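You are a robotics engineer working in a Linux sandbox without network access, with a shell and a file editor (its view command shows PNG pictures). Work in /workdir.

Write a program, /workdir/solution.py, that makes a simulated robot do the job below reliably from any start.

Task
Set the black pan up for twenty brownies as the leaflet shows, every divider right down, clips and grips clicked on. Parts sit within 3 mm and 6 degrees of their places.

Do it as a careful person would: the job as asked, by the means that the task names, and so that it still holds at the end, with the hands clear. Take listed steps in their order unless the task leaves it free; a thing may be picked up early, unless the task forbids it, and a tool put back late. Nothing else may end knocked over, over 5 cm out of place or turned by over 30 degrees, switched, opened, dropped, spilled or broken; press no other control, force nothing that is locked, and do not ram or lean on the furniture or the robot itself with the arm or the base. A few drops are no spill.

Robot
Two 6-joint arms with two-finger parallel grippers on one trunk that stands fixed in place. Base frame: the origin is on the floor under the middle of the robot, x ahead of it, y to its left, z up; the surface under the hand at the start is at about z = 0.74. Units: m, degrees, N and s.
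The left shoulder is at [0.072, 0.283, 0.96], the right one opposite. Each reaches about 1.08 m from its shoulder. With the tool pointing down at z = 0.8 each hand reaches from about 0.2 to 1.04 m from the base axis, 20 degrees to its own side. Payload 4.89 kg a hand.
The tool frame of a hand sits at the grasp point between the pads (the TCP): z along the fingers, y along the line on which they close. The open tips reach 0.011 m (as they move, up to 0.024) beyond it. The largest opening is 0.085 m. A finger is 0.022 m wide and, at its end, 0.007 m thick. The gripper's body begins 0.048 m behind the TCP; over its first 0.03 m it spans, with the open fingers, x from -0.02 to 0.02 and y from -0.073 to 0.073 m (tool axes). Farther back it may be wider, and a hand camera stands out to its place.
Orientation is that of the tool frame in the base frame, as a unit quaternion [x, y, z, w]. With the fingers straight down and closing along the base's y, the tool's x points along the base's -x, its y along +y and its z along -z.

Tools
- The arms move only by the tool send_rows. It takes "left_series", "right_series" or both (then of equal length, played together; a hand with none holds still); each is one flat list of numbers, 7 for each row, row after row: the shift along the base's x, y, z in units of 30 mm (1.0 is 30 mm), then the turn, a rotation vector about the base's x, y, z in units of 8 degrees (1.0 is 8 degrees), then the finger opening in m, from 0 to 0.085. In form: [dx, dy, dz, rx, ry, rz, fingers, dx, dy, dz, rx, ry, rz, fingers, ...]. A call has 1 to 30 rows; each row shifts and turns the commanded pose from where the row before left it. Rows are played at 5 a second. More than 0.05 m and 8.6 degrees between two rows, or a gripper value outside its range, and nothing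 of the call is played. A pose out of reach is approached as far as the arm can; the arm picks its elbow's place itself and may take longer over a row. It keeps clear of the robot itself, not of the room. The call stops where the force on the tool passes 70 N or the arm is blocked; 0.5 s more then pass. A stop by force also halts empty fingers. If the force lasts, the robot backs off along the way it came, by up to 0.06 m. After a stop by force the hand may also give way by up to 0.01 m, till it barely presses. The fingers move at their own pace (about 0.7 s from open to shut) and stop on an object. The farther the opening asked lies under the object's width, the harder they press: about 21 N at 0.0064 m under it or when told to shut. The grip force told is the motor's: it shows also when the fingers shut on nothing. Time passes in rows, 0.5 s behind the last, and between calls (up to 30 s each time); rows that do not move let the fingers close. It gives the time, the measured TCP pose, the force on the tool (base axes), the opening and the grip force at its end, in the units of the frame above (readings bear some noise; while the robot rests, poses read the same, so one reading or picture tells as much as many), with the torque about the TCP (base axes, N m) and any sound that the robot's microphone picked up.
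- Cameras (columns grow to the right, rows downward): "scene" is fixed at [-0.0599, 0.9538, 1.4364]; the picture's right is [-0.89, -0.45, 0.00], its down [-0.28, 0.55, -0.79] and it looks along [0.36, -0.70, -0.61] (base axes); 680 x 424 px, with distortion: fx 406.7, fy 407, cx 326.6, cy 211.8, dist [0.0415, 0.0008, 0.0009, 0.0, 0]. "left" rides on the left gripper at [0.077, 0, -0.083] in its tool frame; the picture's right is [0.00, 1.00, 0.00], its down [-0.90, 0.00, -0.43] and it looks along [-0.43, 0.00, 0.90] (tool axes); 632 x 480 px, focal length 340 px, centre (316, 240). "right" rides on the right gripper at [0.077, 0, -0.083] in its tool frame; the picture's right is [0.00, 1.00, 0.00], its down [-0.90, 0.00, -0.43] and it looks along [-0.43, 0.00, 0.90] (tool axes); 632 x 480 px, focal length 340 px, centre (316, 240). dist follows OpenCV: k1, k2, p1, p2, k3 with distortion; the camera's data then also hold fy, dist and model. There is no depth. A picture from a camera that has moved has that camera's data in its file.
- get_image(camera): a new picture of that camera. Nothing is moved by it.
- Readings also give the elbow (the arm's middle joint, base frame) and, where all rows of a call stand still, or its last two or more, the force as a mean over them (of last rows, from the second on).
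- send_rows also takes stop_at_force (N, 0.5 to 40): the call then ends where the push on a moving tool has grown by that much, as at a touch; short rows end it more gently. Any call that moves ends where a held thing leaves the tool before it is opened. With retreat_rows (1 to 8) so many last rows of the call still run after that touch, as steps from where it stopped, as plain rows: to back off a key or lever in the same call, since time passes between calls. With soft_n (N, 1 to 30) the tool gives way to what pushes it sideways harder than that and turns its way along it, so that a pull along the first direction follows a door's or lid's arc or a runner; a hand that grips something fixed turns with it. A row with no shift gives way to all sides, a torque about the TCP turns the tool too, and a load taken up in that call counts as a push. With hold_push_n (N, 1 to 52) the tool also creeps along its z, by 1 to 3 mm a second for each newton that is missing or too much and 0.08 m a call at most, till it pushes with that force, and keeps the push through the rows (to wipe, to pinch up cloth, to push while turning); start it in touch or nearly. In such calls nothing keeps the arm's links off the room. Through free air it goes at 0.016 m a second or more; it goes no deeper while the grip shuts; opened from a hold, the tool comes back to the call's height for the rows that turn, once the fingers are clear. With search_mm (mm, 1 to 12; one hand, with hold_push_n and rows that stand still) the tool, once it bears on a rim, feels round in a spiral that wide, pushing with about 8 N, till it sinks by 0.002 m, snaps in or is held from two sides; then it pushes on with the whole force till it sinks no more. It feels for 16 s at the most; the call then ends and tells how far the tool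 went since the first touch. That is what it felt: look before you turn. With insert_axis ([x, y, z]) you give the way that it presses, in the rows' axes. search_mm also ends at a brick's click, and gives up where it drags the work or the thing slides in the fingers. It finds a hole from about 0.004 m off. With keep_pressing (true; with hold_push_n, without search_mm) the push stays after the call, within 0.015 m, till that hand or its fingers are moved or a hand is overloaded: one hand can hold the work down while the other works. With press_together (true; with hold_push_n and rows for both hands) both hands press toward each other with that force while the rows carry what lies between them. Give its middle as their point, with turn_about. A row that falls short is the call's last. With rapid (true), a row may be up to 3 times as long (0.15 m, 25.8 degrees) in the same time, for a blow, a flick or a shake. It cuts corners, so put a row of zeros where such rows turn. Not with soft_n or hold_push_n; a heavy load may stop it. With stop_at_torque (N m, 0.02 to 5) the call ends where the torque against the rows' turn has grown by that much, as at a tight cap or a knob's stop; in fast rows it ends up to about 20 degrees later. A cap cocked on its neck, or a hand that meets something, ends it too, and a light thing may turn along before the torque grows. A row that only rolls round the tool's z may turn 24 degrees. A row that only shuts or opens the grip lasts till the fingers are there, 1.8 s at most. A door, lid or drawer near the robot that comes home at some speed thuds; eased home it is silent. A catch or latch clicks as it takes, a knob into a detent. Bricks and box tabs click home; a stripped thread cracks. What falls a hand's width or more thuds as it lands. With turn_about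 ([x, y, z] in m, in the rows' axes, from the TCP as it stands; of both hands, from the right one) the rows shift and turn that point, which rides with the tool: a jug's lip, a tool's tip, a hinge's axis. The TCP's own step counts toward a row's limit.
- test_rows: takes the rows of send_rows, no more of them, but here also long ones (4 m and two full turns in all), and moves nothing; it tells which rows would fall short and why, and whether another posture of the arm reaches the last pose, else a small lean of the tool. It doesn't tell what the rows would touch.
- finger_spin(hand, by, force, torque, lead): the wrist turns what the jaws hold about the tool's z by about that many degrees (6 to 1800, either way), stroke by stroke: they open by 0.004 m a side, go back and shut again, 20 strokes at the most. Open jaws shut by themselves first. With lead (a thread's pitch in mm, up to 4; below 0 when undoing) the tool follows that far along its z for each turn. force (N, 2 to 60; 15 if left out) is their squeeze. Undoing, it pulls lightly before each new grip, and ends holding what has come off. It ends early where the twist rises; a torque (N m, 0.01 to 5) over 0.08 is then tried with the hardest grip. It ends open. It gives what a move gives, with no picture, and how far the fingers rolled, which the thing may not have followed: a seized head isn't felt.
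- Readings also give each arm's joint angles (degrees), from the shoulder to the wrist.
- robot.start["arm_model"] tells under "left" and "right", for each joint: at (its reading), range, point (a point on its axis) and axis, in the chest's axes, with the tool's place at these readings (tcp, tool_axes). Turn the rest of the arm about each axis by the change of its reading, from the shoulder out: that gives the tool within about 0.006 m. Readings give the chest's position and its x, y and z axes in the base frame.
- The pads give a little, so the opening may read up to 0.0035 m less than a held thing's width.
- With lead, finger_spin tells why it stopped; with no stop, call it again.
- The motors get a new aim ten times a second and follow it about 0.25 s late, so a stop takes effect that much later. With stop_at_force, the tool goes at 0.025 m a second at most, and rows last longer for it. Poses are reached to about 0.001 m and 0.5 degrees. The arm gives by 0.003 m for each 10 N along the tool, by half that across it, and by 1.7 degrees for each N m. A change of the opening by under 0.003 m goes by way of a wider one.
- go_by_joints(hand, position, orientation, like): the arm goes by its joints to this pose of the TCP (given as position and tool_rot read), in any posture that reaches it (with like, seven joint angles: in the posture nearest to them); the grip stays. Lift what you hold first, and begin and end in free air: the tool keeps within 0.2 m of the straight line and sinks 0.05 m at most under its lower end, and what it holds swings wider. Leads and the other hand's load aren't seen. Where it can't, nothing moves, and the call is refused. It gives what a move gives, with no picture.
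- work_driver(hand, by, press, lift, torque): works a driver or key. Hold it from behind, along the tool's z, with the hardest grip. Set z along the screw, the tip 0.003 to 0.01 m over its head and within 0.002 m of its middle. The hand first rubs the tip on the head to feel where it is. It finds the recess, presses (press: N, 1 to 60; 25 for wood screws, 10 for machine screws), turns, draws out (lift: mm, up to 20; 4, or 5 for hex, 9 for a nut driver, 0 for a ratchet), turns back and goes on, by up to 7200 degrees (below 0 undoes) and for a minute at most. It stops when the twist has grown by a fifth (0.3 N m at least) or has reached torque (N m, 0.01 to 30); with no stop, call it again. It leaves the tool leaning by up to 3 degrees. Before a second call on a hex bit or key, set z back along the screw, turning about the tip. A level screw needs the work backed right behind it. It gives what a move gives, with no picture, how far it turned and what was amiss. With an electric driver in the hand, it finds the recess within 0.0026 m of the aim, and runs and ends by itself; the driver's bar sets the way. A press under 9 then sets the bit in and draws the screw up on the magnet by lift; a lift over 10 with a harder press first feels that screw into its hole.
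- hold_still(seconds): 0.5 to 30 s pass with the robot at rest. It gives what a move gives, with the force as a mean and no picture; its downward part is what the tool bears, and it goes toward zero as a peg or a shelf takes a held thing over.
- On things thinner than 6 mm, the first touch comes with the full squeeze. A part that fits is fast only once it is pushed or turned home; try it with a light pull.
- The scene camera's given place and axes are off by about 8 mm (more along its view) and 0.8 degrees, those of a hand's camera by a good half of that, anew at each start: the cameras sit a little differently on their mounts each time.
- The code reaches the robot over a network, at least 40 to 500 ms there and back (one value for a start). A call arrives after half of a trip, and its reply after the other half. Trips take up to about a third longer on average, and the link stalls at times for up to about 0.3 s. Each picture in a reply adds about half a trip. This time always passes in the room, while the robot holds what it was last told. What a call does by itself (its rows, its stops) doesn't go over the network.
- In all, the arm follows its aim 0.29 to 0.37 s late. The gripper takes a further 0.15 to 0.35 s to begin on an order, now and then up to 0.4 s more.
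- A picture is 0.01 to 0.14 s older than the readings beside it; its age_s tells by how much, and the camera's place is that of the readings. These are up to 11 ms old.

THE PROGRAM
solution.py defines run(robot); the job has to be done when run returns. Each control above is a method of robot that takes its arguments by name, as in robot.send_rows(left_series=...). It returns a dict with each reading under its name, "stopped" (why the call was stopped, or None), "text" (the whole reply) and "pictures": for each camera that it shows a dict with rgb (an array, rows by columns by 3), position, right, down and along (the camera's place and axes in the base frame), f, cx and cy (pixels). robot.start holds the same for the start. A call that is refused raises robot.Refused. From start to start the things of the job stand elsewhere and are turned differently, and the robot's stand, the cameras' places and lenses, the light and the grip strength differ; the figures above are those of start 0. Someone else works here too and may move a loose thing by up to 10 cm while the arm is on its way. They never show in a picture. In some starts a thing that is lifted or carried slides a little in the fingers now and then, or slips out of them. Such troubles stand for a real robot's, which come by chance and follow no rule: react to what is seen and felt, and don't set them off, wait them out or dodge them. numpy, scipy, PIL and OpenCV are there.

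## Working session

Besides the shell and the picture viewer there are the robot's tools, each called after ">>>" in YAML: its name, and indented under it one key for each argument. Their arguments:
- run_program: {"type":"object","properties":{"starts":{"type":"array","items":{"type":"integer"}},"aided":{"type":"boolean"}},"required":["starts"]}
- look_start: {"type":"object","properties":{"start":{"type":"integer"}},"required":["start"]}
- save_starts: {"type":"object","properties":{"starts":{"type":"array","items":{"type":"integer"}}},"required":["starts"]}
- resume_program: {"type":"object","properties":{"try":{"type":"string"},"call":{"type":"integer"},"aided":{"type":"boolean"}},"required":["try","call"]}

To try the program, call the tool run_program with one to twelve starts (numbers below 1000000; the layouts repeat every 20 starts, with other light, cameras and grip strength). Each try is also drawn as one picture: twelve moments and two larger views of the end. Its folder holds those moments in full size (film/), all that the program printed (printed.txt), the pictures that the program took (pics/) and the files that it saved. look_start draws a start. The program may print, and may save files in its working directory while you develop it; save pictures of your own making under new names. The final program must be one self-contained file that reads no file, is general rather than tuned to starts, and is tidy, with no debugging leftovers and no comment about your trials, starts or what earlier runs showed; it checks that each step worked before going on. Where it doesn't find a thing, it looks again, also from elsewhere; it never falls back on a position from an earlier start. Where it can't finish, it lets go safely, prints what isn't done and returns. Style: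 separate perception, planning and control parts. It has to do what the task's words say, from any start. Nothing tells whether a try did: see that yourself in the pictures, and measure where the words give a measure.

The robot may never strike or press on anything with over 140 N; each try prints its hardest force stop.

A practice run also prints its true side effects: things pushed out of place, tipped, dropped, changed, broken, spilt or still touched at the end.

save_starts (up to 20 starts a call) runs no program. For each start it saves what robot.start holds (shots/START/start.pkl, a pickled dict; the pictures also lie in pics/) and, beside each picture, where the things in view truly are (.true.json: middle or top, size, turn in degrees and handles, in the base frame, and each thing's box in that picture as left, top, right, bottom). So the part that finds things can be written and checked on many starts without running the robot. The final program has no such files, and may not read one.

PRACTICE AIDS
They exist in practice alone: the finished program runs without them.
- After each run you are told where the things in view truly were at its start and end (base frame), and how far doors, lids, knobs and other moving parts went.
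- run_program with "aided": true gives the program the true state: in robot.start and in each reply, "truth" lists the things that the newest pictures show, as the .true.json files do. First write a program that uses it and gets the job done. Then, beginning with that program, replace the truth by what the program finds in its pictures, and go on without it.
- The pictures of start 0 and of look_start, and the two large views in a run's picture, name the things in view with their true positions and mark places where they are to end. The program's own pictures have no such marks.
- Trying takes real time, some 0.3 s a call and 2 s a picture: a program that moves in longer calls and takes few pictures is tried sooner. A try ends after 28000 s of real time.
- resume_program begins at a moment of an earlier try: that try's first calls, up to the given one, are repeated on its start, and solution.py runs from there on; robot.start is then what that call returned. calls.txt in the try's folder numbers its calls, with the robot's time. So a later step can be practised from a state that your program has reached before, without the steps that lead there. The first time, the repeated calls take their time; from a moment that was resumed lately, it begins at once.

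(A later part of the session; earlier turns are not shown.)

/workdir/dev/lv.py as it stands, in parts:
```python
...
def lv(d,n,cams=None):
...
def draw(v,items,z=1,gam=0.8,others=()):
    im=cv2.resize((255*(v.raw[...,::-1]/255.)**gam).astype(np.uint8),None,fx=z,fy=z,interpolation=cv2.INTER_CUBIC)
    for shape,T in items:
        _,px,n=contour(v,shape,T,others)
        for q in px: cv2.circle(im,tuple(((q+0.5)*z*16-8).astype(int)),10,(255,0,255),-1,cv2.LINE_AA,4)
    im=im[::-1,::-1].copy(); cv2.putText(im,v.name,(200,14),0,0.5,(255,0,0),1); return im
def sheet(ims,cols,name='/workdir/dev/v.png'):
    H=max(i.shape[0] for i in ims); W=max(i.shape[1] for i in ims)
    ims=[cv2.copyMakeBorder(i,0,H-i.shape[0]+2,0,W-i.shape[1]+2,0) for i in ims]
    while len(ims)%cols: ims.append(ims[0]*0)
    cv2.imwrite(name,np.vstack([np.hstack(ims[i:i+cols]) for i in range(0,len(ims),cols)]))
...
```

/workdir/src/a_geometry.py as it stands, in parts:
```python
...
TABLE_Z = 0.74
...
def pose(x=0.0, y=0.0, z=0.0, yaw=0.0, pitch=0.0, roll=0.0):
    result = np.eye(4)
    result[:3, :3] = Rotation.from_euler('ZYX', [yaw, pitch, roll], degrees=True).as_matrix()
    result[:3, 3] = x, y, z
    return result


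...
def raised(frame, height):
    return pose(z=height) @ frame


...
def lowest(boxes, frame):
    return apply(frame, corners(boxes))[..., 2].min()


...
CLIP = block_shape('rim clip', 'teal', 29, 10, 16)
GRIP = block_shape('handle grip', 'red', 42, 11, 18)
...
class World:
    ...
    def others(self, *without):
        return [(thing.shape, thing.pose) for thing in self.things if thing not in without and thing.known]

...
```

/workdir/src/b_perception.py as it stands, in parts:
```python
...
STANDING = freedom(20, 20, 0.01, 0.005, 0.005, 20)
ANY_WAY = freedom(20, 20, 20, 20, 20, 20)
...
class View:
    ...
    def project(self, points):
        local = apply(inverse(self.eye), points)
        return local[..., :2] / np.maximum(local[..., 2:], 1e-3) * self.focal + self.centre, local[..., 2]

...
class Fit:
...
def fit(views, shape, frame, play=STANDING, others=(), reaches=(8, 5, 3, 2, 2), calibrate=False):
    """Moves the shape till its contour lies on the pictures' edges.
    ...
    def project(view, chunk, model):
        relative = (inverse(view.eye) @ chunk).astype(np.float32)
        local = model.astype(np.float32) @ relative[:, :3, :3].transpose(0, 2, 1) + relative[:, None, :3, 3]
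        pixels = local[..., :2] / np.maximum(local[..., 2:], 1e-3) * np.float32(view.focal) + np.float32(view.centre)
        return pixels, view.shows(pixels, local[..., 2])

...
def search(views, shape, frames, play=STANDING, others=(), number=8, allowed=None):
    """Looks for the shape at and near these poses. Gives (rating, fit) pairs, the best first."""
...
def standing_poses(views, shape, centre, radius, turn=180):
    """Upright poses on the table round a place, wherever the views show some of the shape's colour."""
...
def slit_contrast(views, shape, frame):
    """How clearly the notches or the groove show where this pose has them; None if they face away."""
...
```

```bash
cd /workdir/runs; for s in 2 7; do echo "#### $s"; grep -v "   pic\|settle\|feel" 021_start$s/log.txt | tail -45 | cut -c1-200; done
```

```text
#### 2
 955.5  find rim clip
 973.0   correct pan True 0.93/1273 [-0.1  0.  -0.  -0.   0.   0. ] err [0.1 0.1 2.3] yaw -0.3 tilt 0.0/0
 973.0   spot rim clip True 0.96/450 0.96/450 err [ 0.2 -0.6  0. ] yaw 0.0 tilt 0.0/0 15s pics [91, 92, 93, 94, 95] index 10 (0.12, True) [344.2 171.4 748. ]
 993.2   correct pan True 0.97/220 [ 0.2  0.2 -0.   0.   0.   0. ] err [-0.1  0.3  2.3] yaw -0.3 tilt 0.0/0
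 993.2   correct insert True 0.97/116 [-0.  0. -0.  0.  0. -0.] err [-0.5 -0.3 -0. ] yaw -0.2 tilt 0.0/0
 993.2 == fill rim clip [ 0.  96.2 51. ]
 993.2   choices 0 0 0.6s
 993.2   lose rim clip 0.97/116 err [ 0.2 -0.6  0. ] yaw 0.0 tilt 0.0/0
 993.2 SETBACK in lose the rim clip is not where it was
 993.2  find rim clip
1015.4   correct pan True 0.91/1470 [-0.1 -0.2 -0.  -0.   0.  -0. ] err [0.  0.1 2.3] yaw -0.3 tilt 0.0/0
1015.4   spot rim clip True 0.99/486 0.99/475 err [ 0.2 -0.5 -0. ] yaw -0.1 tilt 0.0/0 14s pics [97, 98, 99, 100, 101, 102] index 10 (0.12, True) [344.2 171.5 748. ]
1033.8   correct pan True 0.96/220 [-0.3  0.1 -0.   0.  -0.   0. ] err [-0.1 -0.1  2.3] yaw -0.3 tilt 0.0/0
1033.8   correct insert True 0.98/116 [ 0.  0.  0.  0.  0. -0.] err [-0.5 -0.7 -0. ] yaw -0.2 tilt 0.0/0
1033.8 == fill rim clip [ 0.  96.2 51. ]
1033.8   choices 0 0 0.5s
1033.8   lose rim clip 0.98/116 err [ 0.2 -0.5 -0. ] yaw -0.1 tilt 0.0/0
1033.8 SETBACK in lose the rim clip is not where it was
1033.8  find rim clip
1052.1   correct pan True 0.91/1397 [ 0.4 -0.1  0.  -0.  -0.  -0. ] err [0.  0.2 2.3] yaw -0.3 tilt 0.0/0
1052.1   spot rim clip True 0.99/435 0.98/434 err [ 0.3 -0.4  0. ] yaw -0.1 tilt 0.0/0 14s pics [104, 105, 106, 107, 108] index 10 (0.12, True) [344.3 171.6 748. ]
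1071.9   correct pan True 0.97/221 [ 0.1  0.1 -0.   0.   0.   0. ] err [-0.   0.3  2.3] yaw -0.3 tilt 0.0/0
1071.9   correct insert True 1.00/131 [-0.  -0.1  0.   0.   0.  -0. ] err [-0.3 -0.3 -0. ] yaw -0.2 tilt 0.0/0
1071.9 == fill rim clip [ 0.  96.2 51. ]
1071.9   choices 0 0 0.4s
1071.9   lose rim clip 1.00/131 err [ 0.3 -0.4  0. ] yaw -0.1 tilt 0.0/0
1071.9 SETBACK in lose the rim clip is not where it was
1071.9  find rim clip
1094.0   correct pan True 0.92/1501 [-0.2 -0.1  0.  -0.   0.  -0. ] err [0.  0.1 2.3] yaw -0.3 tilt 0.0/0
1094.0   spot rim clip True 0.99/493 0.99/464 err [ 0.3 -0.6  0. ] yaw 0.1 tilt 0.0/0 13s pics [110, 111, 112, 113, 114, 115] index 10 (0.12, True) [344.3 171.4 748. ]
1112.2   correct pan True 0.97/220 [ 0.1  0.2 -0.   0.   0.   0. ] err [-0.1  0.2  2.3] yaw -0.3 tilt 0.0/0
1112.2   correct insert True 1.00/122 [0.  0.  0.  0.  0.  0.1] err [-0.5 -0.4 -0. ] yaw -0.2 tilt 0.0/0
1112.2 == fill rim clip [ 0.  96.2 51. ]
1112.2   choices 0 0 0.6s
1112.2   lose rim clip 1.00/122 err [ 0.3 -0.6  0. ] yaw 0.1 tilt 0.0/0
1112.2 SETBACK in lose the rim clip is not where it was
1112.2  find rim clip
1134.1   correct pan True 0.94/1447 [ 0.  -0.3 -0.  -0.   0.  -0. ] err [0.1 0.2 2.3] yaw -0.3 tilt 0.0/0
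1134.1   spot rim clip True 0.98/461 0.97/462 err [ 0.6 -1.3 -2.3] yaw 0.2 tilt 98.4/0 18s pics [117, 118, 119, 120, 121, 122] index 10 (0.12, True) [344.6 170.7 745.7]
1158.0   correct pan True 0.97/221 [-0.1  0.1 -0.   0.  -0.   0. ] err [0.  0.1 2.3] yaw -0.3 tilt 0.0/0
1158.0   correct insert True 1.00/128 [ 0.  -0.1  0.   0.   0.  -0. ] err [-0.3 -0.5 -0. ] yaw -0.2 tilt 0.0/0
1158.0 == fill rim clip [ 0.  96.2 51. ]
1158.0   choices 0 0 0.5s
1158.0   lose rim clip 1.00/128 err [ 0.6 -1.3 -2.3] yaw 0.2 tilt 98.4/0
1158.0 SETBACK in lose the rim clip is not where it was
#### 7
 684.4   correct insert True 1.00/144 [-0. -0.  0. -0.  0. -0.] err [ 0.4 -0.5 -0. ] yaw -0.2 tilt 0.0/0
 684.4 == fill short divider [-23.   0.   3.]
 684.4   choices 0 0 0.2s
 684.4   lose short divider 1.00/144 err [ 0.4 -0.1 -0.5] yaw 0.3 tilt 89.9/90
 684.4 SETBACK in lose the short divider is not where it was
 684.4  find short divider
 708.1   correct pan True 1.00/881 [ 0.4 -0.1 -0.  -0.  -0.  -0. ] err [0.5 0.8 2.3] yaw -0.3 tilt 0.0/0
 708.1   correct holder True 0.99/875 [ 0.   0.2 -0.  -0.  -0.   0. ] err [ 0.3 -0.2 -0. ] yaw 0.3 tilt 0.0/0
 708.1   spot short divider True 0.98/891 0.98/891 err [ 0.4  0.  -0.5] yaw 0.3 tilt 90.3/90 15s pics [67, 68, 69, 70, 71] index 9 (0.12, True) [553.4 -82.  740.5]
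 734.1   correct pan True 1.00/221 [-0.6  0.1 -0.  -0.  -0.   0. ] err [0.4 0.3 2.3] yaw -0.3 tilt 0.0/0
 734.1   correct insert True 1.00/140 [ 0.  0.  0. -0.  0.  0.] err [ 0.4 -0.6 -0. ] yaw -0.2 tilt 0.0/0
 734.1 == fill short divider [-23.   0.   3.]
 734.1   choices 0 0 0.2s
 734.1   lose short divider 1.00/140 err [ 0.4  0.  -0.5] yaw 0.3 tilt 90.3/90
 734.1 SETBACK in lose the short divider is not where it was
 734.1  find short divider
 761.5   correct pan True 0.91/1140 [ 0.4 -0.  -0.  -0.  -0.  -0. ] err [0.4 0.6 2.3] yaw -0.3 tilt 0.0/0
 761.5   correct holder True 0.97/944 [-0.1 -0.  -0.  -0.  -0.  -0. ] err [ 0.3 -0.3 -0. ] yaw 0.3 tilt 0.0/0
 761.5   spot short divider True 0.95/1055 0.95/1054 err [ 0.4 -0.1 -0.7] yaw 0.3 tilt 90.1/90 25s pics [73, 74, 75, 76, 77, 78] index 9 (0.12, True) [553.4 -82.1 740.3]
 796.4   correct pan True 1.00/238 [-0.3  0.4 -0.  -0.  -0.   0. ] err [0.  0.4 2.3] yaw -0.3 tilt 0.0/0
 796.4   correct insert True 1.00/145 [-0. -0.  0.  0.  0. -0.] err [ 0.  -0.5 -0. ] yaw -0.3 tilt 0.0/0
 796.4 == fill short divider [-23.   0.   3.]
 796.4   choices 0 0 0.1s
 796.4   lose short divider 1.00/145 err [ 0.4 -0.1 -0.7] yaw 0.3 tilt 90.1/90
 796.4 SETBACK in lose the short divider is not where it was
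 796.4  find short divider
 819.7   correct pan True 0.99/929 [ 0.3 -0.5 -0.  -0.  -0.  -0. ] err [0.5 0.6 2.3] yaw -0.3 tilt 0.0/0
 819.7   correct holder True 0.98/869 [ 0.1 -0.1 -0.  -0.  -0.   0. ] err [ 0.4 -0.3 -0. ] yaw 0.3 tilt 0.0/0
 819.7   spot short divider True 0.98/889 0.98/888 err [ 0.4 -0.1 -0.6] yaw 0.3 tilt 90.3/90 18s pics [80, 81, 82, 83, 84] index 9 (0.12, True) [553.4 -82.1 740.4]
 843.7   correct pan True 1.00/223 [-0.2  0.2 -0.  -0.  -0.   0. ] err [0.3 0.5 2.3] yaw -0.3 tilt 0.0/0
 843.7   correct insert True 0.96/171 [-0.1  0.1  0.   0.   0.   0. ] err [ 0.2 -0.5 -0. ] yaw -0.2 tilt 0.0/0
 843.7 == fill short divider [-23.   0.   3.]
 843.7   choices 0 0 0.1s
 843.7   lose short divider 0.96/171 err [ 0.4 -0.1 -0.6] yaw 0.3 tilt 90.3/90
 843.7 SETBACK in lose the short divider is not where it was
 843.7  find short divider
 870.9   correct pan True 0.94/1018 [ 0.1 -0.2 -0.  -0.  -0.  -0. ] err [0.5 0.6 2.3] yaw -0.3 tilt 0.0/0
 870.9   correct holder True 0.97/980 [-0.1 -0.1 -0.   0.  -0.  -0. ] err [ 0.4 -0.3 -0. ] yaw 0.3 tilt 0.0/0
 870.9   spot short divider True 0.94/1046 0.94/1046 err [ 0.4 -0.1 -0.4] yaw 0.3 tilt 90.4/90 22s pics [86, 87, 88, 89, 90, 91] index 9 (0.12, True) [553.4 -82.1 740.6]
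 904.2   correct pan True 1.00/222 [-0.4  0.1 -0.  -0.  -0.   0. ] err [0.3 0.1 2.3] yaw -0.3 tilt 0.0/0
 904.2   correct insert True 1.00/196 [ 0.1  0.   0.   0.   0.  -0. ] err [ 0.2 -0.7 -0. ] yaw -0.3 tilt 0.0/0
 904.2 == fill short divider [-23.   0.   3.]
 904.2   choices 0 0 0.1s
 904.2   lose short divider 1.00/196 err [ 0.4 -0.1 -0.4] yaw 0.3 tilt 90.4/90
 904.2 SETBACK in lose the short divider is not where it was
```

```bash
cd /workdir/runs; grep -v "   pic\|settle\|feel\|correct" 021_start9/log.txt | tail -90 | cut -c1-200
```

```text
1543.1   held True 0.0198 25.8 [ 0.1  0.  -0.   0.  -0.4  0. ] [-0.2, 0.3, 0.1]
1543.1   confirm rim clip 0.87/45 err [-0.4  0.5  0. ] yaw -0.5 tilt 0.4/0
1553.3   confirm pan 0.97/38 err [ 0.1 -0.   2.3] yaw -0.5 tilt 0.0/0
1564.8   click_on True [ 0.   0.5  0.2  0.1  0.1 -0. ] snap
1574.5   confirm rim clip 0.86/78 err [ 0.4 -0.1 -0. ] yaw 0.4 tilt 0.0/0
1574.5 == fill rim clip [  0.  -96.2  51. ]
1574.5   choices 292 292 1.3s
1574.5  pick left rim clip [231.5 128.6 748. ] roll 0 at [-0.   0.  26.7] open 38 att [  0.    0.  -36.2  33.9]
1599.4   held False 0.0 19.6 None [0.2, 0.0, 0.4]
1599.4   lose rim clip 1.00/79 err [12.  50.1  0. ] yaw -5.4 tilt 0.0/0
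1599.4 SETBACK in lose the rim clip is not where it was
1604.0  find rim clip
1634.6   spot rim clip True 0.97/433 0.97/433 err [ 0.3 -0.5 -1.3] yaw -0.0 tilt 90.7/0 14s pics [110, 111, 112, 113, 114] index 12 (0.12, True) [220.3  77.5 746.7]
1657.2 == fill rim clip [  0.  -96.2  51. ]
1657.2   choices 60 0 0.6s
1657.2  pick left rim clip [220.3  77.5 746.7] roll 270 at [-23.5  18.8   8. ] open 34 att [  1.5 -14.7 -55.9  58.8]
1678.2   held False 0.0204 25.3 None [-0.4, 0.3, 2.4]
1678.2   lose rim clip 0.96/214 err [-0.7  0.5 -1.3] yaw -0.0 tilt 90.7/0
1678.2 SETBACK in lose the rim clip is not where it was
1682.5  find rim clip
1711.8   spot rim clip True 0.96/446 0.96/446 err [0.3 0.  0. ] yaw 0.3 tilt 0.0/0 11s pics [116, 117, 118, 119, 120] index 12 (0.12, True) [221.3  77.  748. ]
1729.6 == fill rim clip [  0.  -96.2  51. ]
1729.6   choices 296 296 1.0s
1729.6  pick left rim clip [221.3  77.  748. ] roll 0 at [-0.   0.  26.7] open 38 att [ -0.    0.  -44.1  47.4]
1753.3   held True 0.0202 25.5 [0.  0.  0.8 0.  0.3 0. ] [-0.9, -0.8, 0.4]
1753.3   confirm rim clip 0.90/48 err [-0.  -0.4  0.1] yaw 0.3 tilt 0.5/0
1767.0   confirm pan 0.66/38 err [ 0.7 -0.1  2.3] yaw 0.4 tilt 0.0/0
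1782.9   click_on False [ 0.3  1.1 14.4  0.   0.  -0.3] 
1797.2   click_on False [ 0.1  0.  15.7  0.   0.   0.3] 
1805.1   click_on True [ 0.2  0.9  0.5  0.2  0.  -0.3] snap
1814.7   confirm rim clip 0.80/90 err [ 0.2  0.5 -0. ] yaw 0.4 tilt 0.0/0
1814.7 == fill handle grip [152.4   0.   48. ]
1814.7   choices 286 286 1.2s
1814.7     no reach left [463.9 288.3 814.5] [-0.  -0.   0.3 -7.9]
1823.0     no reach right [463.9 288.3 814.5] [ -0.   -0.   50.8 -58.4]
1823.0     no reach right [463.9 288.3 814.5] [ -0.   -0.   50.8 121.6]
1823.0     no reach left [463.9 288.3 814.5] [-0.  -0.   0.3 -7.9]
1823.0     no reach left [480.5 286.  814.5] [-0.  -0.   0.  -7.6]
1823.0     no reach left [447.2 290.5 814.5] [-0.  -0.   0.7 -8.2]
1823.0     no reach right [463.9 288.3 814.5] [ -0.   -0.   50.8 121.6]
1823.0     no reach right [463.9 288.3 814.5] [ -0.   -0.   50.8 -58.4]
1823.0  pick left handle grip [246.4 301.7 749. ] roll 0 at [22.9  0.  28.6] open 40 att [-5.  14.1  9.8  9.6]
1850.5   held True 0.0221 26.3 [ 0.1  0.  -0.8  0.  -0.1  0. ] [1.1, 0.4, 0.1]
1850.5   confirm handle grip 0.97/68 err [-0.5  0.1  0. ] yaw 0.4 tilt 0.3/0
1863.9   confirm pan 0.94/48 err [-0.2  0.2  2.3] yaw 0.4 tilt 0.0/0
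1875.3   click_on True [-0.5 -0.1  0.6 -0.1  0.2 -0.3] snap
1885.9   confirm handle grip 0.87/124 err [ 0.1 -0.  -0. ] yaw 0.4 tilt 0.0/0
1885.9 == fill handle grip [-152.4    0.    48. ]
1885.9   choices 272 272 1.5s
1893.7  pick right handle grip [337.7 -99.8 749. ] roll 0 at [-0.   0.  26.5] open 40 att [ 0.   0.  30.6 59.5]
1914.7   held True 0.022 25.3 [ 0.3  0.   0.3  0.  -0.1  0. ] [1.1, 0.2, 0.7]
1914.7   confirm handle grip 0.86/76 err [-0.   0.4  0.1] yaw -0.2 tilt 0.2/0
1926.4 DROP handle grip share 0.61 [405.2 -33.4 822.1]
1926.4 SETBACK in fill injected drop
1926.4  find handle grip
1958.5   spot handle grip True 0.98/394 0.97/358 err [ 0.6 -0.1 -1.1] yaw -0.6 tilt 175.0/0 16s pics [132, 133, 134, 135, 136] index 11 (0.12, True) [418.6 -25.1 747.9]
1989.4 == fill handle grip [-152.4    0.    48. ]
1989.4   choices 0 0 0.4s
1989.4   lose handle grip 0.98/209 err [ 0.6 -0.1 -1.1] yaw -0.6 tilt 175.0/0
1989.4 SETBACK in lose the handle grip is not where it was
1989.4  find handle grip
2032.5   spot handle grip True 0.97/390 0.97/390 err [ 0.8 -0.1 -0.7] yaw -0.5 tilt 178.6/0 14s pics [138, 139, 140, 141, 142, 143] index 11 (0.12, True) [418.8 -25.1 748.3]
2061.0 == fill handle grip [-152.4    0.    48. ]
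2061.0   choices 0 0 0.2s
2061.0   lose handle grip 0.95/206 err [ 0.8 -0.1 -0.7] yaw -0.5 tilt 178.6/0
2061.0 SETBACK in lose the handle grip is not where it was
2061.0  find handle grip
2098.0   spot handle grip True 0.98/364 0.98/364 err [ 0.8  0.1 -1.4] yaw -0.2 tilt 179.8/0 10s pics [145, 146, 147, 148, 149] index 11 (0.12, True) [418.8 -24.9 747.6]
2121.5 == fill handle grip [-152.4    0.    48. ]
2121.5   choices 0 0 0.2s
2121.5   lose handle grip 0.95/209 err [ 0.8  0.1 -1.4] yaw -0.2 tilt 179.8/0
2121.5 SETBACK in lose the handle grip is not where it was
2121.5  find handle grip
2164.3   spot handle grip False 0.96/380 0.96/381 err [ 0.8  0.1 -1.4] yaw -0.2 tilt 179.8/0 12s pics [151, 152, 153, 154, 155, 156] index 11 (0.12, True) [418.8 -24.9 747.6]
2164.3   spot handle grip False 0.96/380 0.96/381 err [ 0.8  0.1 -1.4] yaw -0.2 tilt 179.8/0 12s pics [151, 152, 153, 154, 155, 156] index 11 (0.22, True) [418.8 -24.9 747.6]
2211.2   spot handle grip False 1.00/62 1.00/63 err [ 0.8  0.1 -1.4] yaw -0.2 tilt 179.8/0 3s pics [157, 158] index 11 (0.55, True) [418.8 -24.9 747.6]
2246.4   spot handle grip False 1.00/215 1.00/215 err [ 0.8  0.1 -1.4] yaw -0.2 tilt 179.8/0 12s pics [157, 158, 159, 160, 161, 162] index 11 (0.55, True) [418.8 -24.9 747.6]
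2246.4 SETBACK in find the handle grip is nowhere to be seen
2246.4  find handle grip
2293.2   spot handle grip False 0.97/335 0.97/335 err [ 0.8  0.1 -1.4] yaw -0.2 tilt 179.8/0 10s pics [163, 164, 165, 166, 167] index 11 (0.12, True) [418.8 -24.9 747.6]
2293.2   spot handle grip False 0.97/335 0.97/335 err [ 0.8  0.1 -1.4] yaw -0.2 tilt 179.8/0 9s pics [163, 164, 165, 166, 167] index 11 (0.22, True) [418.8 -24.9 747.6]
2335.1   spot handle grip False 1.00/64 1.00/66 err [ 0.8  0.1 -1.4] yaw -0.2 tilt 179.8/0 4s pics [168, 169] index 11 (0.55, True) [418.8 -24.9 747.6]
2371.1   spot handle grip False 1.00/217 1.00/217 err [ 0.8  0.1 -1.4] yaw -0.2 tilt 179.8/0 9s pics [168, 169, 170, 171, 172, 173] index 11 (0.55, True) [418.8 -24.9 747.6]
2371.1 SETBACK in find the handle grip is nowhere to be seen
2371.1  find handle grip
2414.8   spot handle grip True 0.99/361 0.99/361 err [ 0.7 -0.4 -0.4] yaw -0.5 tilt 176.9/0 17s pics [174, 175, 176, 177, 178] index 11 (0.12, True) [418.7 -25.4 748.6]
2446.4 == fill handle grip [-152.4    0.    48. ]
2446.4   choices 0 0 0.3s
2446.4   lose handle grip 0.98/208 err [ 0.7 -0.4 -0.4] yaw -0.5 tilt 176.9/0
2446.4 SETBACK in lose the handle grip is not where it was
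```

View /workdir/runs/021_start7/film.png

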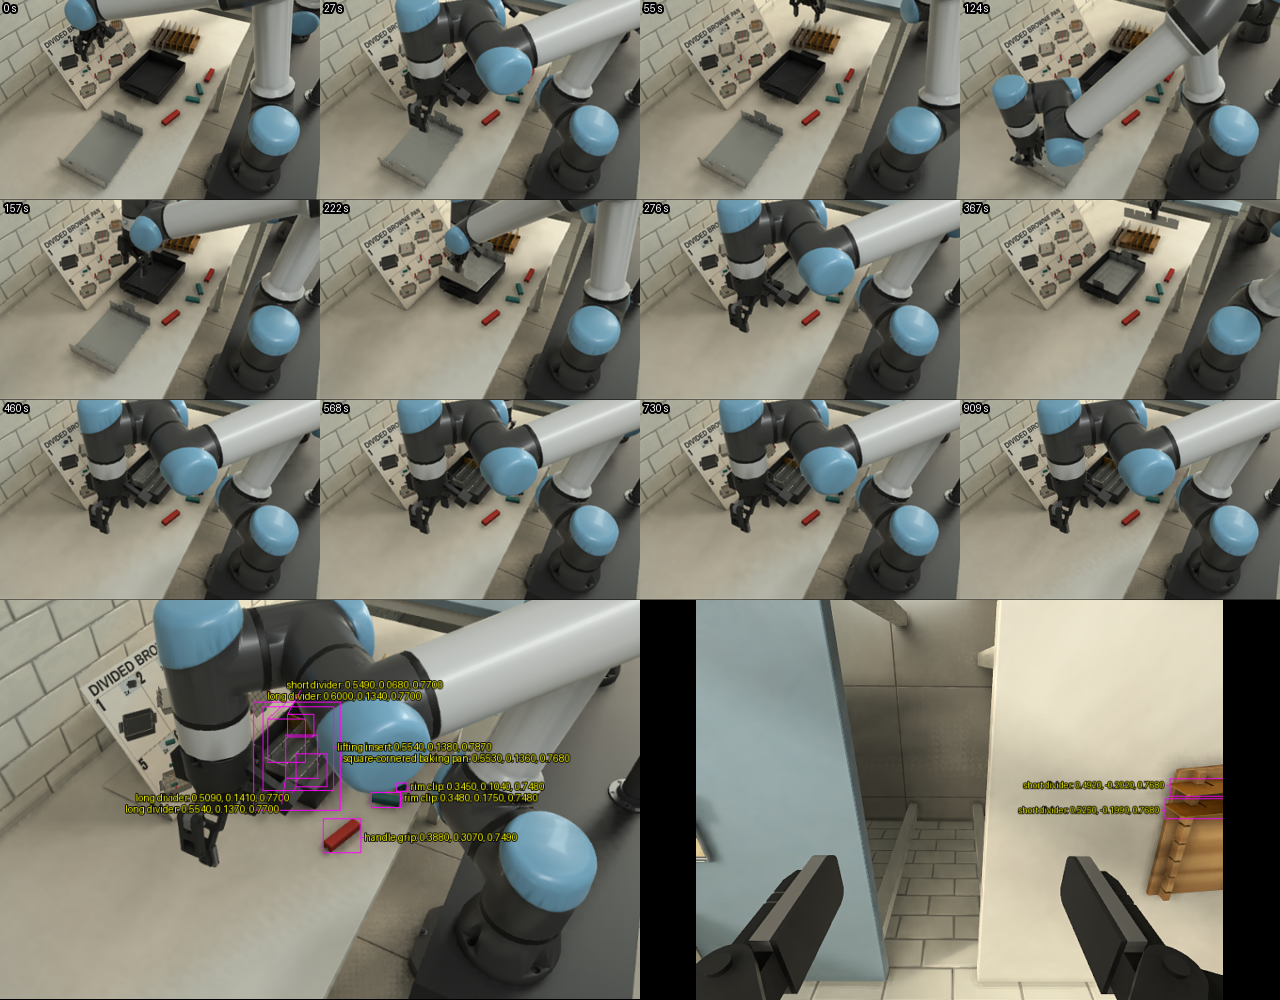

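```bash
cd /workdir; cat > /tmp/a.py <<'E'
exec(open('/workdir/dev/lv.py').read())
ims=[]
for run,n in (('021_start2',93),('021_start7',69),('021_start9',134)):
    v=lv(run,n); ims.append(draw(v,[]))
    v=lv(run,n+2); ims.append(draw(v,[]))
sheet(ims,2)
E
python3 /tmp/a.py; grep -h "slipped" runs/01[0-6]*/log.txt runs/01[0-6]*/printed.txt 2>/dev/null | cut -c1-100 | head -40; for d in runs/01[2-5]*; do echo $d $(grep -c . $d/printed.txt) $(grep -i "slip\|not where" $d/printed.txt | sort | uniq -c | tr '\n' ';' | cut -c1-200); done
```

```text
 124.5 SETBACK in move the insert slipped out of the fingers
 317.5 SETBACK in move the long divider slipped out of the fingers
 317.5 failed the long divider slipped out of the fingers
Setback: the insert slipped out of the fingers
runs/012_start10 100
runs/012_start11 99
runs/012_start12 96
runs/012_start13 97
runs/012_start14 96
runs/012_start3 99
runs/012_start4 95
runs/012_start5 95
runs/012_start6 95
runs/012_start7 96
runs/012_start8 99
runs/012_start9 101
runs/013_start0 20
runs/013_start5 20
runs/014_start0 2 1 Setback: the insert slipped out of the fingers;
runs/014_start5 7
runs/015_start15 0
runs/015_start16 0
runs/015_start17 1
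runs/015_start18 0
runs/015_start19 0
runs/015_start4 1
runs/015_start5 1
runs/015_start8 1
```

View /workdir/dev/v.png

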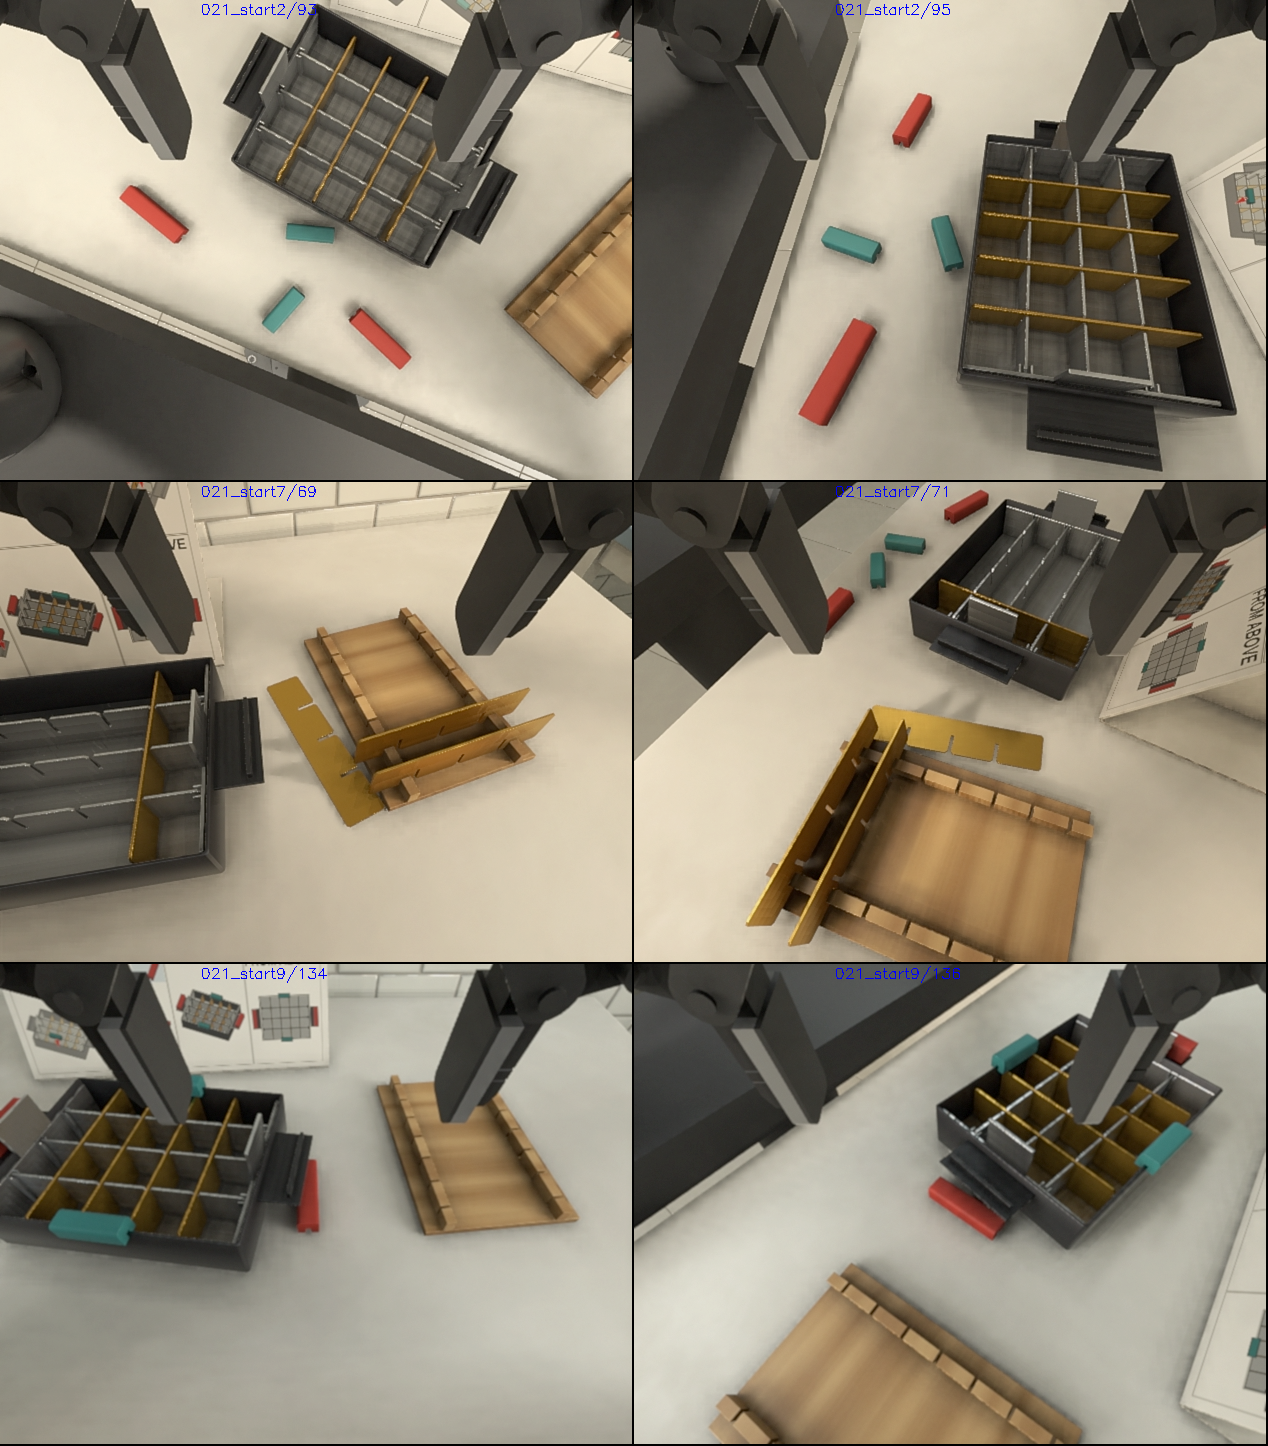

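```bash
cd /workdir/runs; grep "spot \(rim\|handle\).*True)" 02*/log.txt 01[5-9]*/log.txt | sed 's/index.*True)//' | cut -c1-190 | awk '{$1=$1};1' | grep -v False | sed 's/log.txt//' | head -50; grep -h "slipped" 021*/log.txt | cut -c1-100
```

```text
021_start2/: 937.8 spot rim clip True 0.98/411 0.98/411 err [ 0.2 -0.4 -0. ] yaw 0.0 tilt 0.0/0 12s pics [84, 85, 86, 87, 88, 89] [344.2 171.6 748. ]
021_start2/: 973.0 spot rim clip True 0.96/450 0.96/450 err [ 0.2 -0.6 0. ] yaw 0.0 tilt 0.0/0 15s pics [91, 92, 93, 94, 95] [344.2 171.4 748. ]
021_start2/:1015.4 spot rim clip True 0.99/486 0.99/475 err [ 0.2 -0.5 -0. ] yaw -0.1 tilt 0.0/0 14s pics [97, 98, 99, 100, 101, 102] [344.2 171.5 748. ]
021_start2/:1052.1 spot rim clip True 0.99/435 0.98/434 err [ 0.3 -0.4 0. ] yaw -0.1 tilt 0.0/0 14s pics [104, 105, 106, 107, 108] [344.3 171.6 748. ]
021_start2/:1094.0 spot rim clip True 0.99/493 0.99/464 err [ 0.3 -0.6 0. ] yaw 0.1 tilt 0.0/0 13s pics [110, 111, 112, 113, 114, 115] [344.3 171.4 748. ]
021_start2/:1134.1 spot rim clip True 0.98/461 0.97/462 err [ 0.6 -1.3 -2.3] yaw 0.2 tilt 98.4/0 18s pics [117, 118, 119, 120, 121, 122] [344.6 170.7 745.7]
021_start3/:1345.8 spot rim clip True 1.00/439 1.00/439 err [-0.1 -0.2 0. ] yaw 0.4 tilt 0.0/0 10s pics [91, 92, 93, 94, 95] [334.9 216.8 748. ]
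021_start3/:1424.6 spot rim clip True 0.99/449 0.99/449 err [-0.3 -0.1 -0. ] yaw -0.4 tilt 0.0/0 11s pics [99, 100, 101, 102, 103] [344.7 216.9 748. ]
021_start3/:1565.1 spot handle grip True 0.98/638 0.98/638 err [ 0.5 -0.1 -2.1] yaw -0.6 tilt 96.6/0 15s pics [111, 112, 113, 114, 115, 116] [443.5 312.9 746.9]
021_start3/:1626.4 spot handle grip True 0.98/665 0.98/665 err [ 0. -0.1 -0. ] yaw -0.5 tilt 0.0/0 23s pics [118, 119, 120, 121, 122, 123] [443. 312.9 749. ]
021_start6/:1171.0 spot rim clip True 0.98/444 0.98/470 err [-0. 0.3 -0. ] yaw 0.3 tilt 0.0/0 14s pics [74, 75, 76, 77, 78, 79] [420. 202.3 748. ]
021_start6/:1439.6 spot handle grip True 0.99/582 0.99/585 err [ 0.1 0.2 -0. ] yaw 0.3 tilt 0.0/0 15s pics [95, 96, 97, 98, 99] [388.1 -10.8 749. ]
021_start9/:1491.6 spot rim clip True 0.99/502 0.99/502 err [-0.2 0.5 0. ] yaw -0.5 tilt 0.0/0 18s pics [98, 99, 100, 101, 102, 103] [252.8 208.5 748. ]
021_start9/:1634.6 spot rim clip True 0.97/433 0.97/433 err [ 0.3 -0.5 -1.3] yaw -0.0 tilt 90.7/0 14s pics [110, 111, 112, 113, 114] [220.3 77.5 746.7]
021_start9/:1711.8 spot rim clip True 0.96/446 0.96/446 err [0.3 0. 0. ] yaw 0.3 tilt 0.0/0 11s pics [116, 117, 118, 119, 120] [221.3 77. 748. ]
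021_start9/:1958.5 spot handle grip True 0.98/394 0.97/358 err [ 0.6 -0.1 -1.1] yaw -0.6 tilt 175.0/0 16s pics [132, 133, 134, 135, 136] [418.6 -25.1 747.9]
021_start9/:2032.5 spot handle grip True 0.97/390 0.97/390 err [ 0.8 -0.1 -0.7] yaw -0.5 tilt 178.6/0 14s pics [138, 139, 140, 141, 142, 143] [418.8 -25.1 748.3]
021_start9/:2098.0 spot handle grip True 0.98/364 0.98/364 err [ 0.8 0.1 -1.4] yaw -0.2 tilt 179.8/0 10s pics [145, 146, 147, 148, 149] [418.8 -24.9 747.6]
021_start9/:2414.8 spot handle grip True 0.99/361 0.99/361 err [ 0.7 -0.4 -0.4] yaw -0.5 tilt 176.9/0 17s pics [174, 175, 176, 177, 178] [418.7 -25.4 748.6]
016_start0/: 183.2 spot rim clip True 0.99/528 0.97/527 err [0.6 0.5 0.5] yaw -0.2 tilt 89.1/90 11s pics [17, 18, 19, 20, 21, 22] [382.6 414.5 750.5]
016_start0/: 273.5 spot rim clip True 1.00/446 1.00/446 err [ 0.5 0.2 -0. ] yaw 0.0 tilt 0.0/0 14s pics [23, 24, 25, 26, 27] [ 640.5 -239.8 748. ]
016_start4/: 357.6 spot rim clip True 0.99/538 0.99/538 err [ 0.8 -0.2 -0. ] yaw 0.6 tilt 0.0/0 18s pics [30, 31, 32, 33, 34, 35] [355.8 233.8 748. ]
016_start4/: 427.0 spot rim clip True 1.00/446 1.00/417 err [ 0.4 -0.6 0. ] yaw 0.1 tilt 0.0/0 11s pics [38, 39, 40, 41, 42] [359.4 239.4 748. ]
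 366.5 SETBACK in move the insert slipped out of the fingers
 241.7 SETBACK in move the insert slipped out of the fingers
1101.1 SETBACK in move the short divider slipped out of the fingers
1201.1 SETBACK in move the short divider slipped out of the fingers
```

```bash
cd /workdir; cat > /tmp/a.py <<'E'
exec(open('/workdir/dev/lv.py').read())
cases=[('016_start0',range(17,23),CLIP,(382.6,414.5)),('021_start9',range(132,137),GRIP,(418.6,-25)),('021_start9',range(110,115),CLIP,(220,77)),('021_start3',range(111,117),GRIP,(443.5,312.9)),('021_start2',range(117,123),CLIP,(344,171))]
ims=[]
for run,ns,shape,xy in cases:
    row=[]
    for n in list(ns)[:6]:
        v=lv(run,n); px,_=v.project(np.array([[xy[0]/1000,xy[1]/1000,0.748]])); x,y=px[0].astype(int)
        im=cv2.copyMakeBorder(v.raw[...,::-1].copy(),60,60,60,60,0)[y+60-45:y+60+45,x+60-45:x+60+45]
        row.append(cv2.resize(im,None,fx=2.3,fy=2.3,interpolation=cv2.INTER_CUBIC))
    while len(row)<6: row.append(row[0]*0)
    ims+=row
sheet(ims,6)
E
python3 /tmp/a.py
```

```text
(no output)
```

View /workdir/dev/v.png

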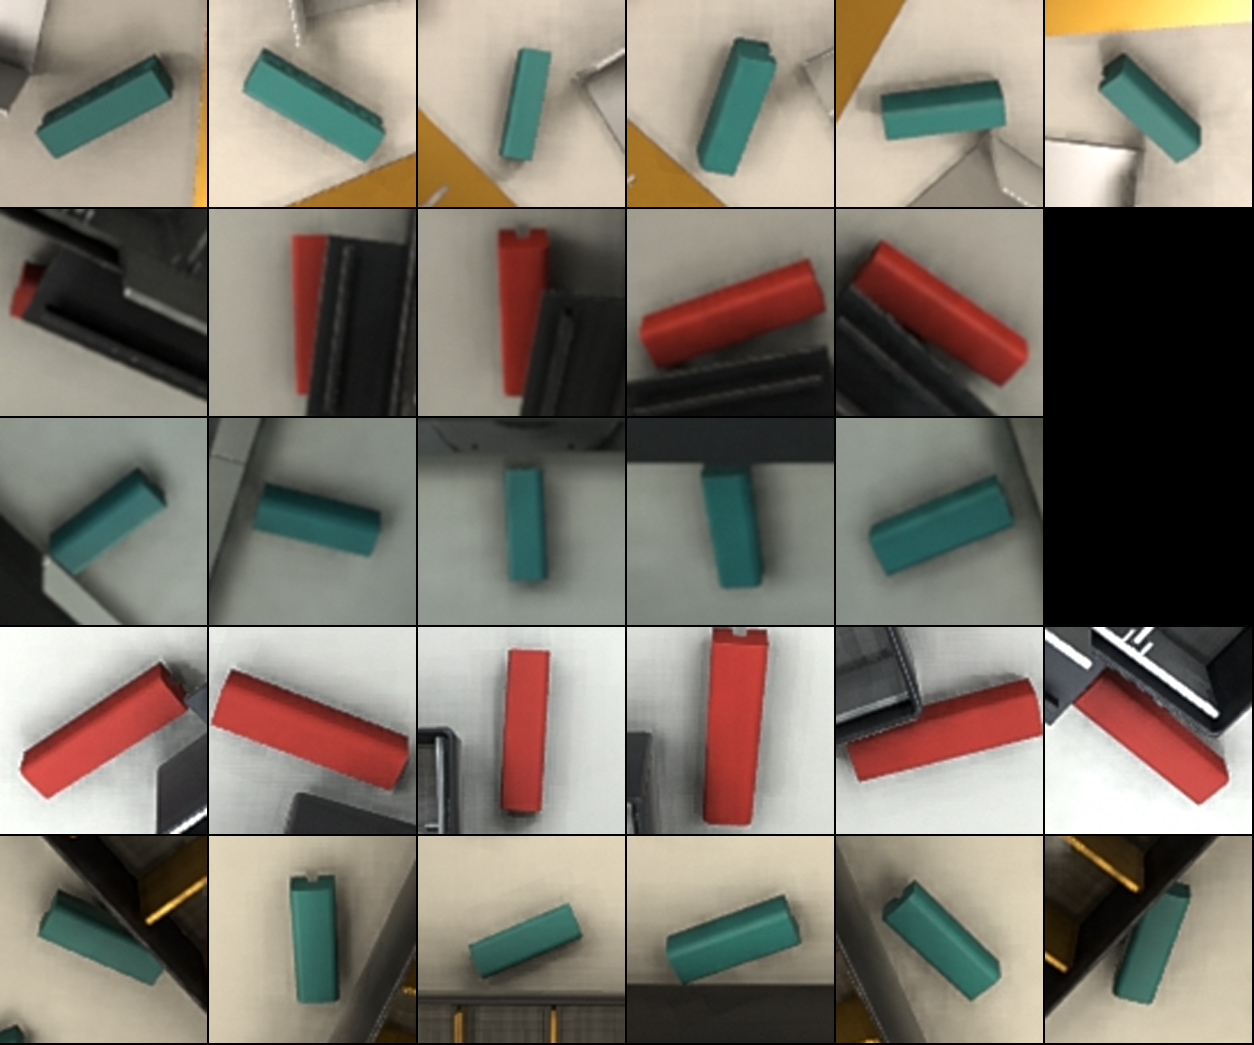

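```bash
cd /workdir; cat > dev/t11.py <<'E'
exec(open('/workdir/dev/lv.py').read())
cases=[('016_start0',range(17,23),CLIP,(382.6,414.5)),('021_start9',range(132,137),GRIP,(418.6,-25)),('021_start9',range(110,115),CLIP,(220,77)),('021_start3',range(111,117),GRIP,(443.5,312.9)),('021_start2',range(117,123),CLIP,(344,171)),('021_start6',range(74,80),CLIP,(420,202))]
for run,ns,shape,xy in cases:
    cams={}; V=[lv(run,n,cams) for n in ns]; w=V[0].world
    th=[t for t in w.things if t.shape is shape and t.lost][0]; others=w.others(th)
    c=np.array([*xy,748])/1000
    r=search(V,shape,standing_poses(V,shape,c,0.02),STANDING,others)[0][1]
    print(run,shape.name)
    for roll in (0,90,180,270):
        f=r.pose@pose(*shape.middle,roll=roll)@pose(*-shape.middle); f=raised(f,TABLE_Z-lowest(shape.boxes,f))
        play=STANDING if roll%180==0 else STANDING[[0,2,1,3,5,4]]
        q=fit(V,shape,f,play,others,reaches=(4,3,2,2)); q2=fit(V,shape,f,ANY_WAY,others,reaches=(4,3,2,2))
        cs=[slit_contrast([v],shape,q.pose) for v in V]
        print('  ',roll,'%.2f/%d'%(q.support,q.count),'free %.2f clr %.1f'%(q2.support,1000*(lowest(shape.boxes,q2.pose)-TABLE_Z)),['-' if x is None else '%.2f'%x for x in cs])
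E
python3 dev/t11.py
```

```text
016_start0 rim clip
   0 0.52/556 free 0.79 clr -0.9 ['-', '-', '-', '-', '-', '-']
   90 0.95/532 free 0.97 clr 0.8 ['-', '-', '-', '-', '0.22', '0.14']
   180 0.64/540 free 0.74 clr -2.0 ['0.00', '0.00', '0.02', '0.02', '0.02', '0.01']
   270 0.98/529 free 0.99 clr 0.2 ['-', '-', '-', '-', '-', '-']
021_start9 handle grip
   0 0.97/407 free 0.97 clr 0.3 ['-', '-', '-', '-', '-']
   90 0.80/395 free 0.78 clr 0.0 ['-', '-', '-', '0.07', '0.05']
   180 0.94/391 free 0.96 clr -2.4 ['0.47', '0.06', '0.02', '0.00', '0.07']
   270 0.81/394 free 0.80 clr -3.4 ['0.00', '-', '-', '-', '-']
021_start9 rim clip
   0 0.96/450 free 0.97 clr -0.1 ['-', '-', '-', '-', '-']
   90 0.63/427 free 0.84 clr -3.0 ['-', '-', '-', '-', '0.05']
   180 0.82/435 free 0.93 clr -1.9 ['0.00', '0.00', '0.00', '0.00', '0.02']
   270 0.64/430 free 0.91 clr -3.5 ['0.01', '0.00', '-', '-', '-']
021_start3 handle grip
   0 0.98/596 free 0.97 clr -1.0 ['-', '-', '-', '-', '-', '-']
   90 0.62/612 free 0.90 clr -4.4 ['-', '-', '-', '-', '0.09', '0.00']
   180 0.86/613 free 0.95 clr -2.8 ['0.03', '0.01', '0.02', '0.01', '0.00', '0.03']
   270 0.61/611 free 0.92 clr -5.2 ['0.03', '0.00', '-', '-', '-', '-']
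021_start2 rim clip
   0 0.97/488 free 0.98 clr -0.7 ['-', '-', '-', '-', '-', '-']
   90 0.67/460 free 0.84 clr -4.7 ['-', '-', '-', '0.01', '0.01', '-']
   180 0.77/487 free 0.95 clr -2.4 ['0.00', '0.00', '0.00', '0.08', '0.04', '0.00']
   270 0.66/459 free 0.85 clr -4.0 ['0.11', '-', '-', '-', '-', '-']
021_start6 rim clip
   0 0.98/444 free 0.98 clr -1.2 ['-', '-', '-', '-', '-', '-']
   90 0.63/440 free 0.93 clr -4.3 ['-', '-', '-', '-', '0.00', '-']
   180 0.83/445 free 0.96 clr -3.1 ['0.00', '0.00', '0.00', '0.00', '0.07', '0.03']
   270 0.66/431 free 0.93 clr -4.4 ['0.01', '-', '-', '-', '-', '-']
```

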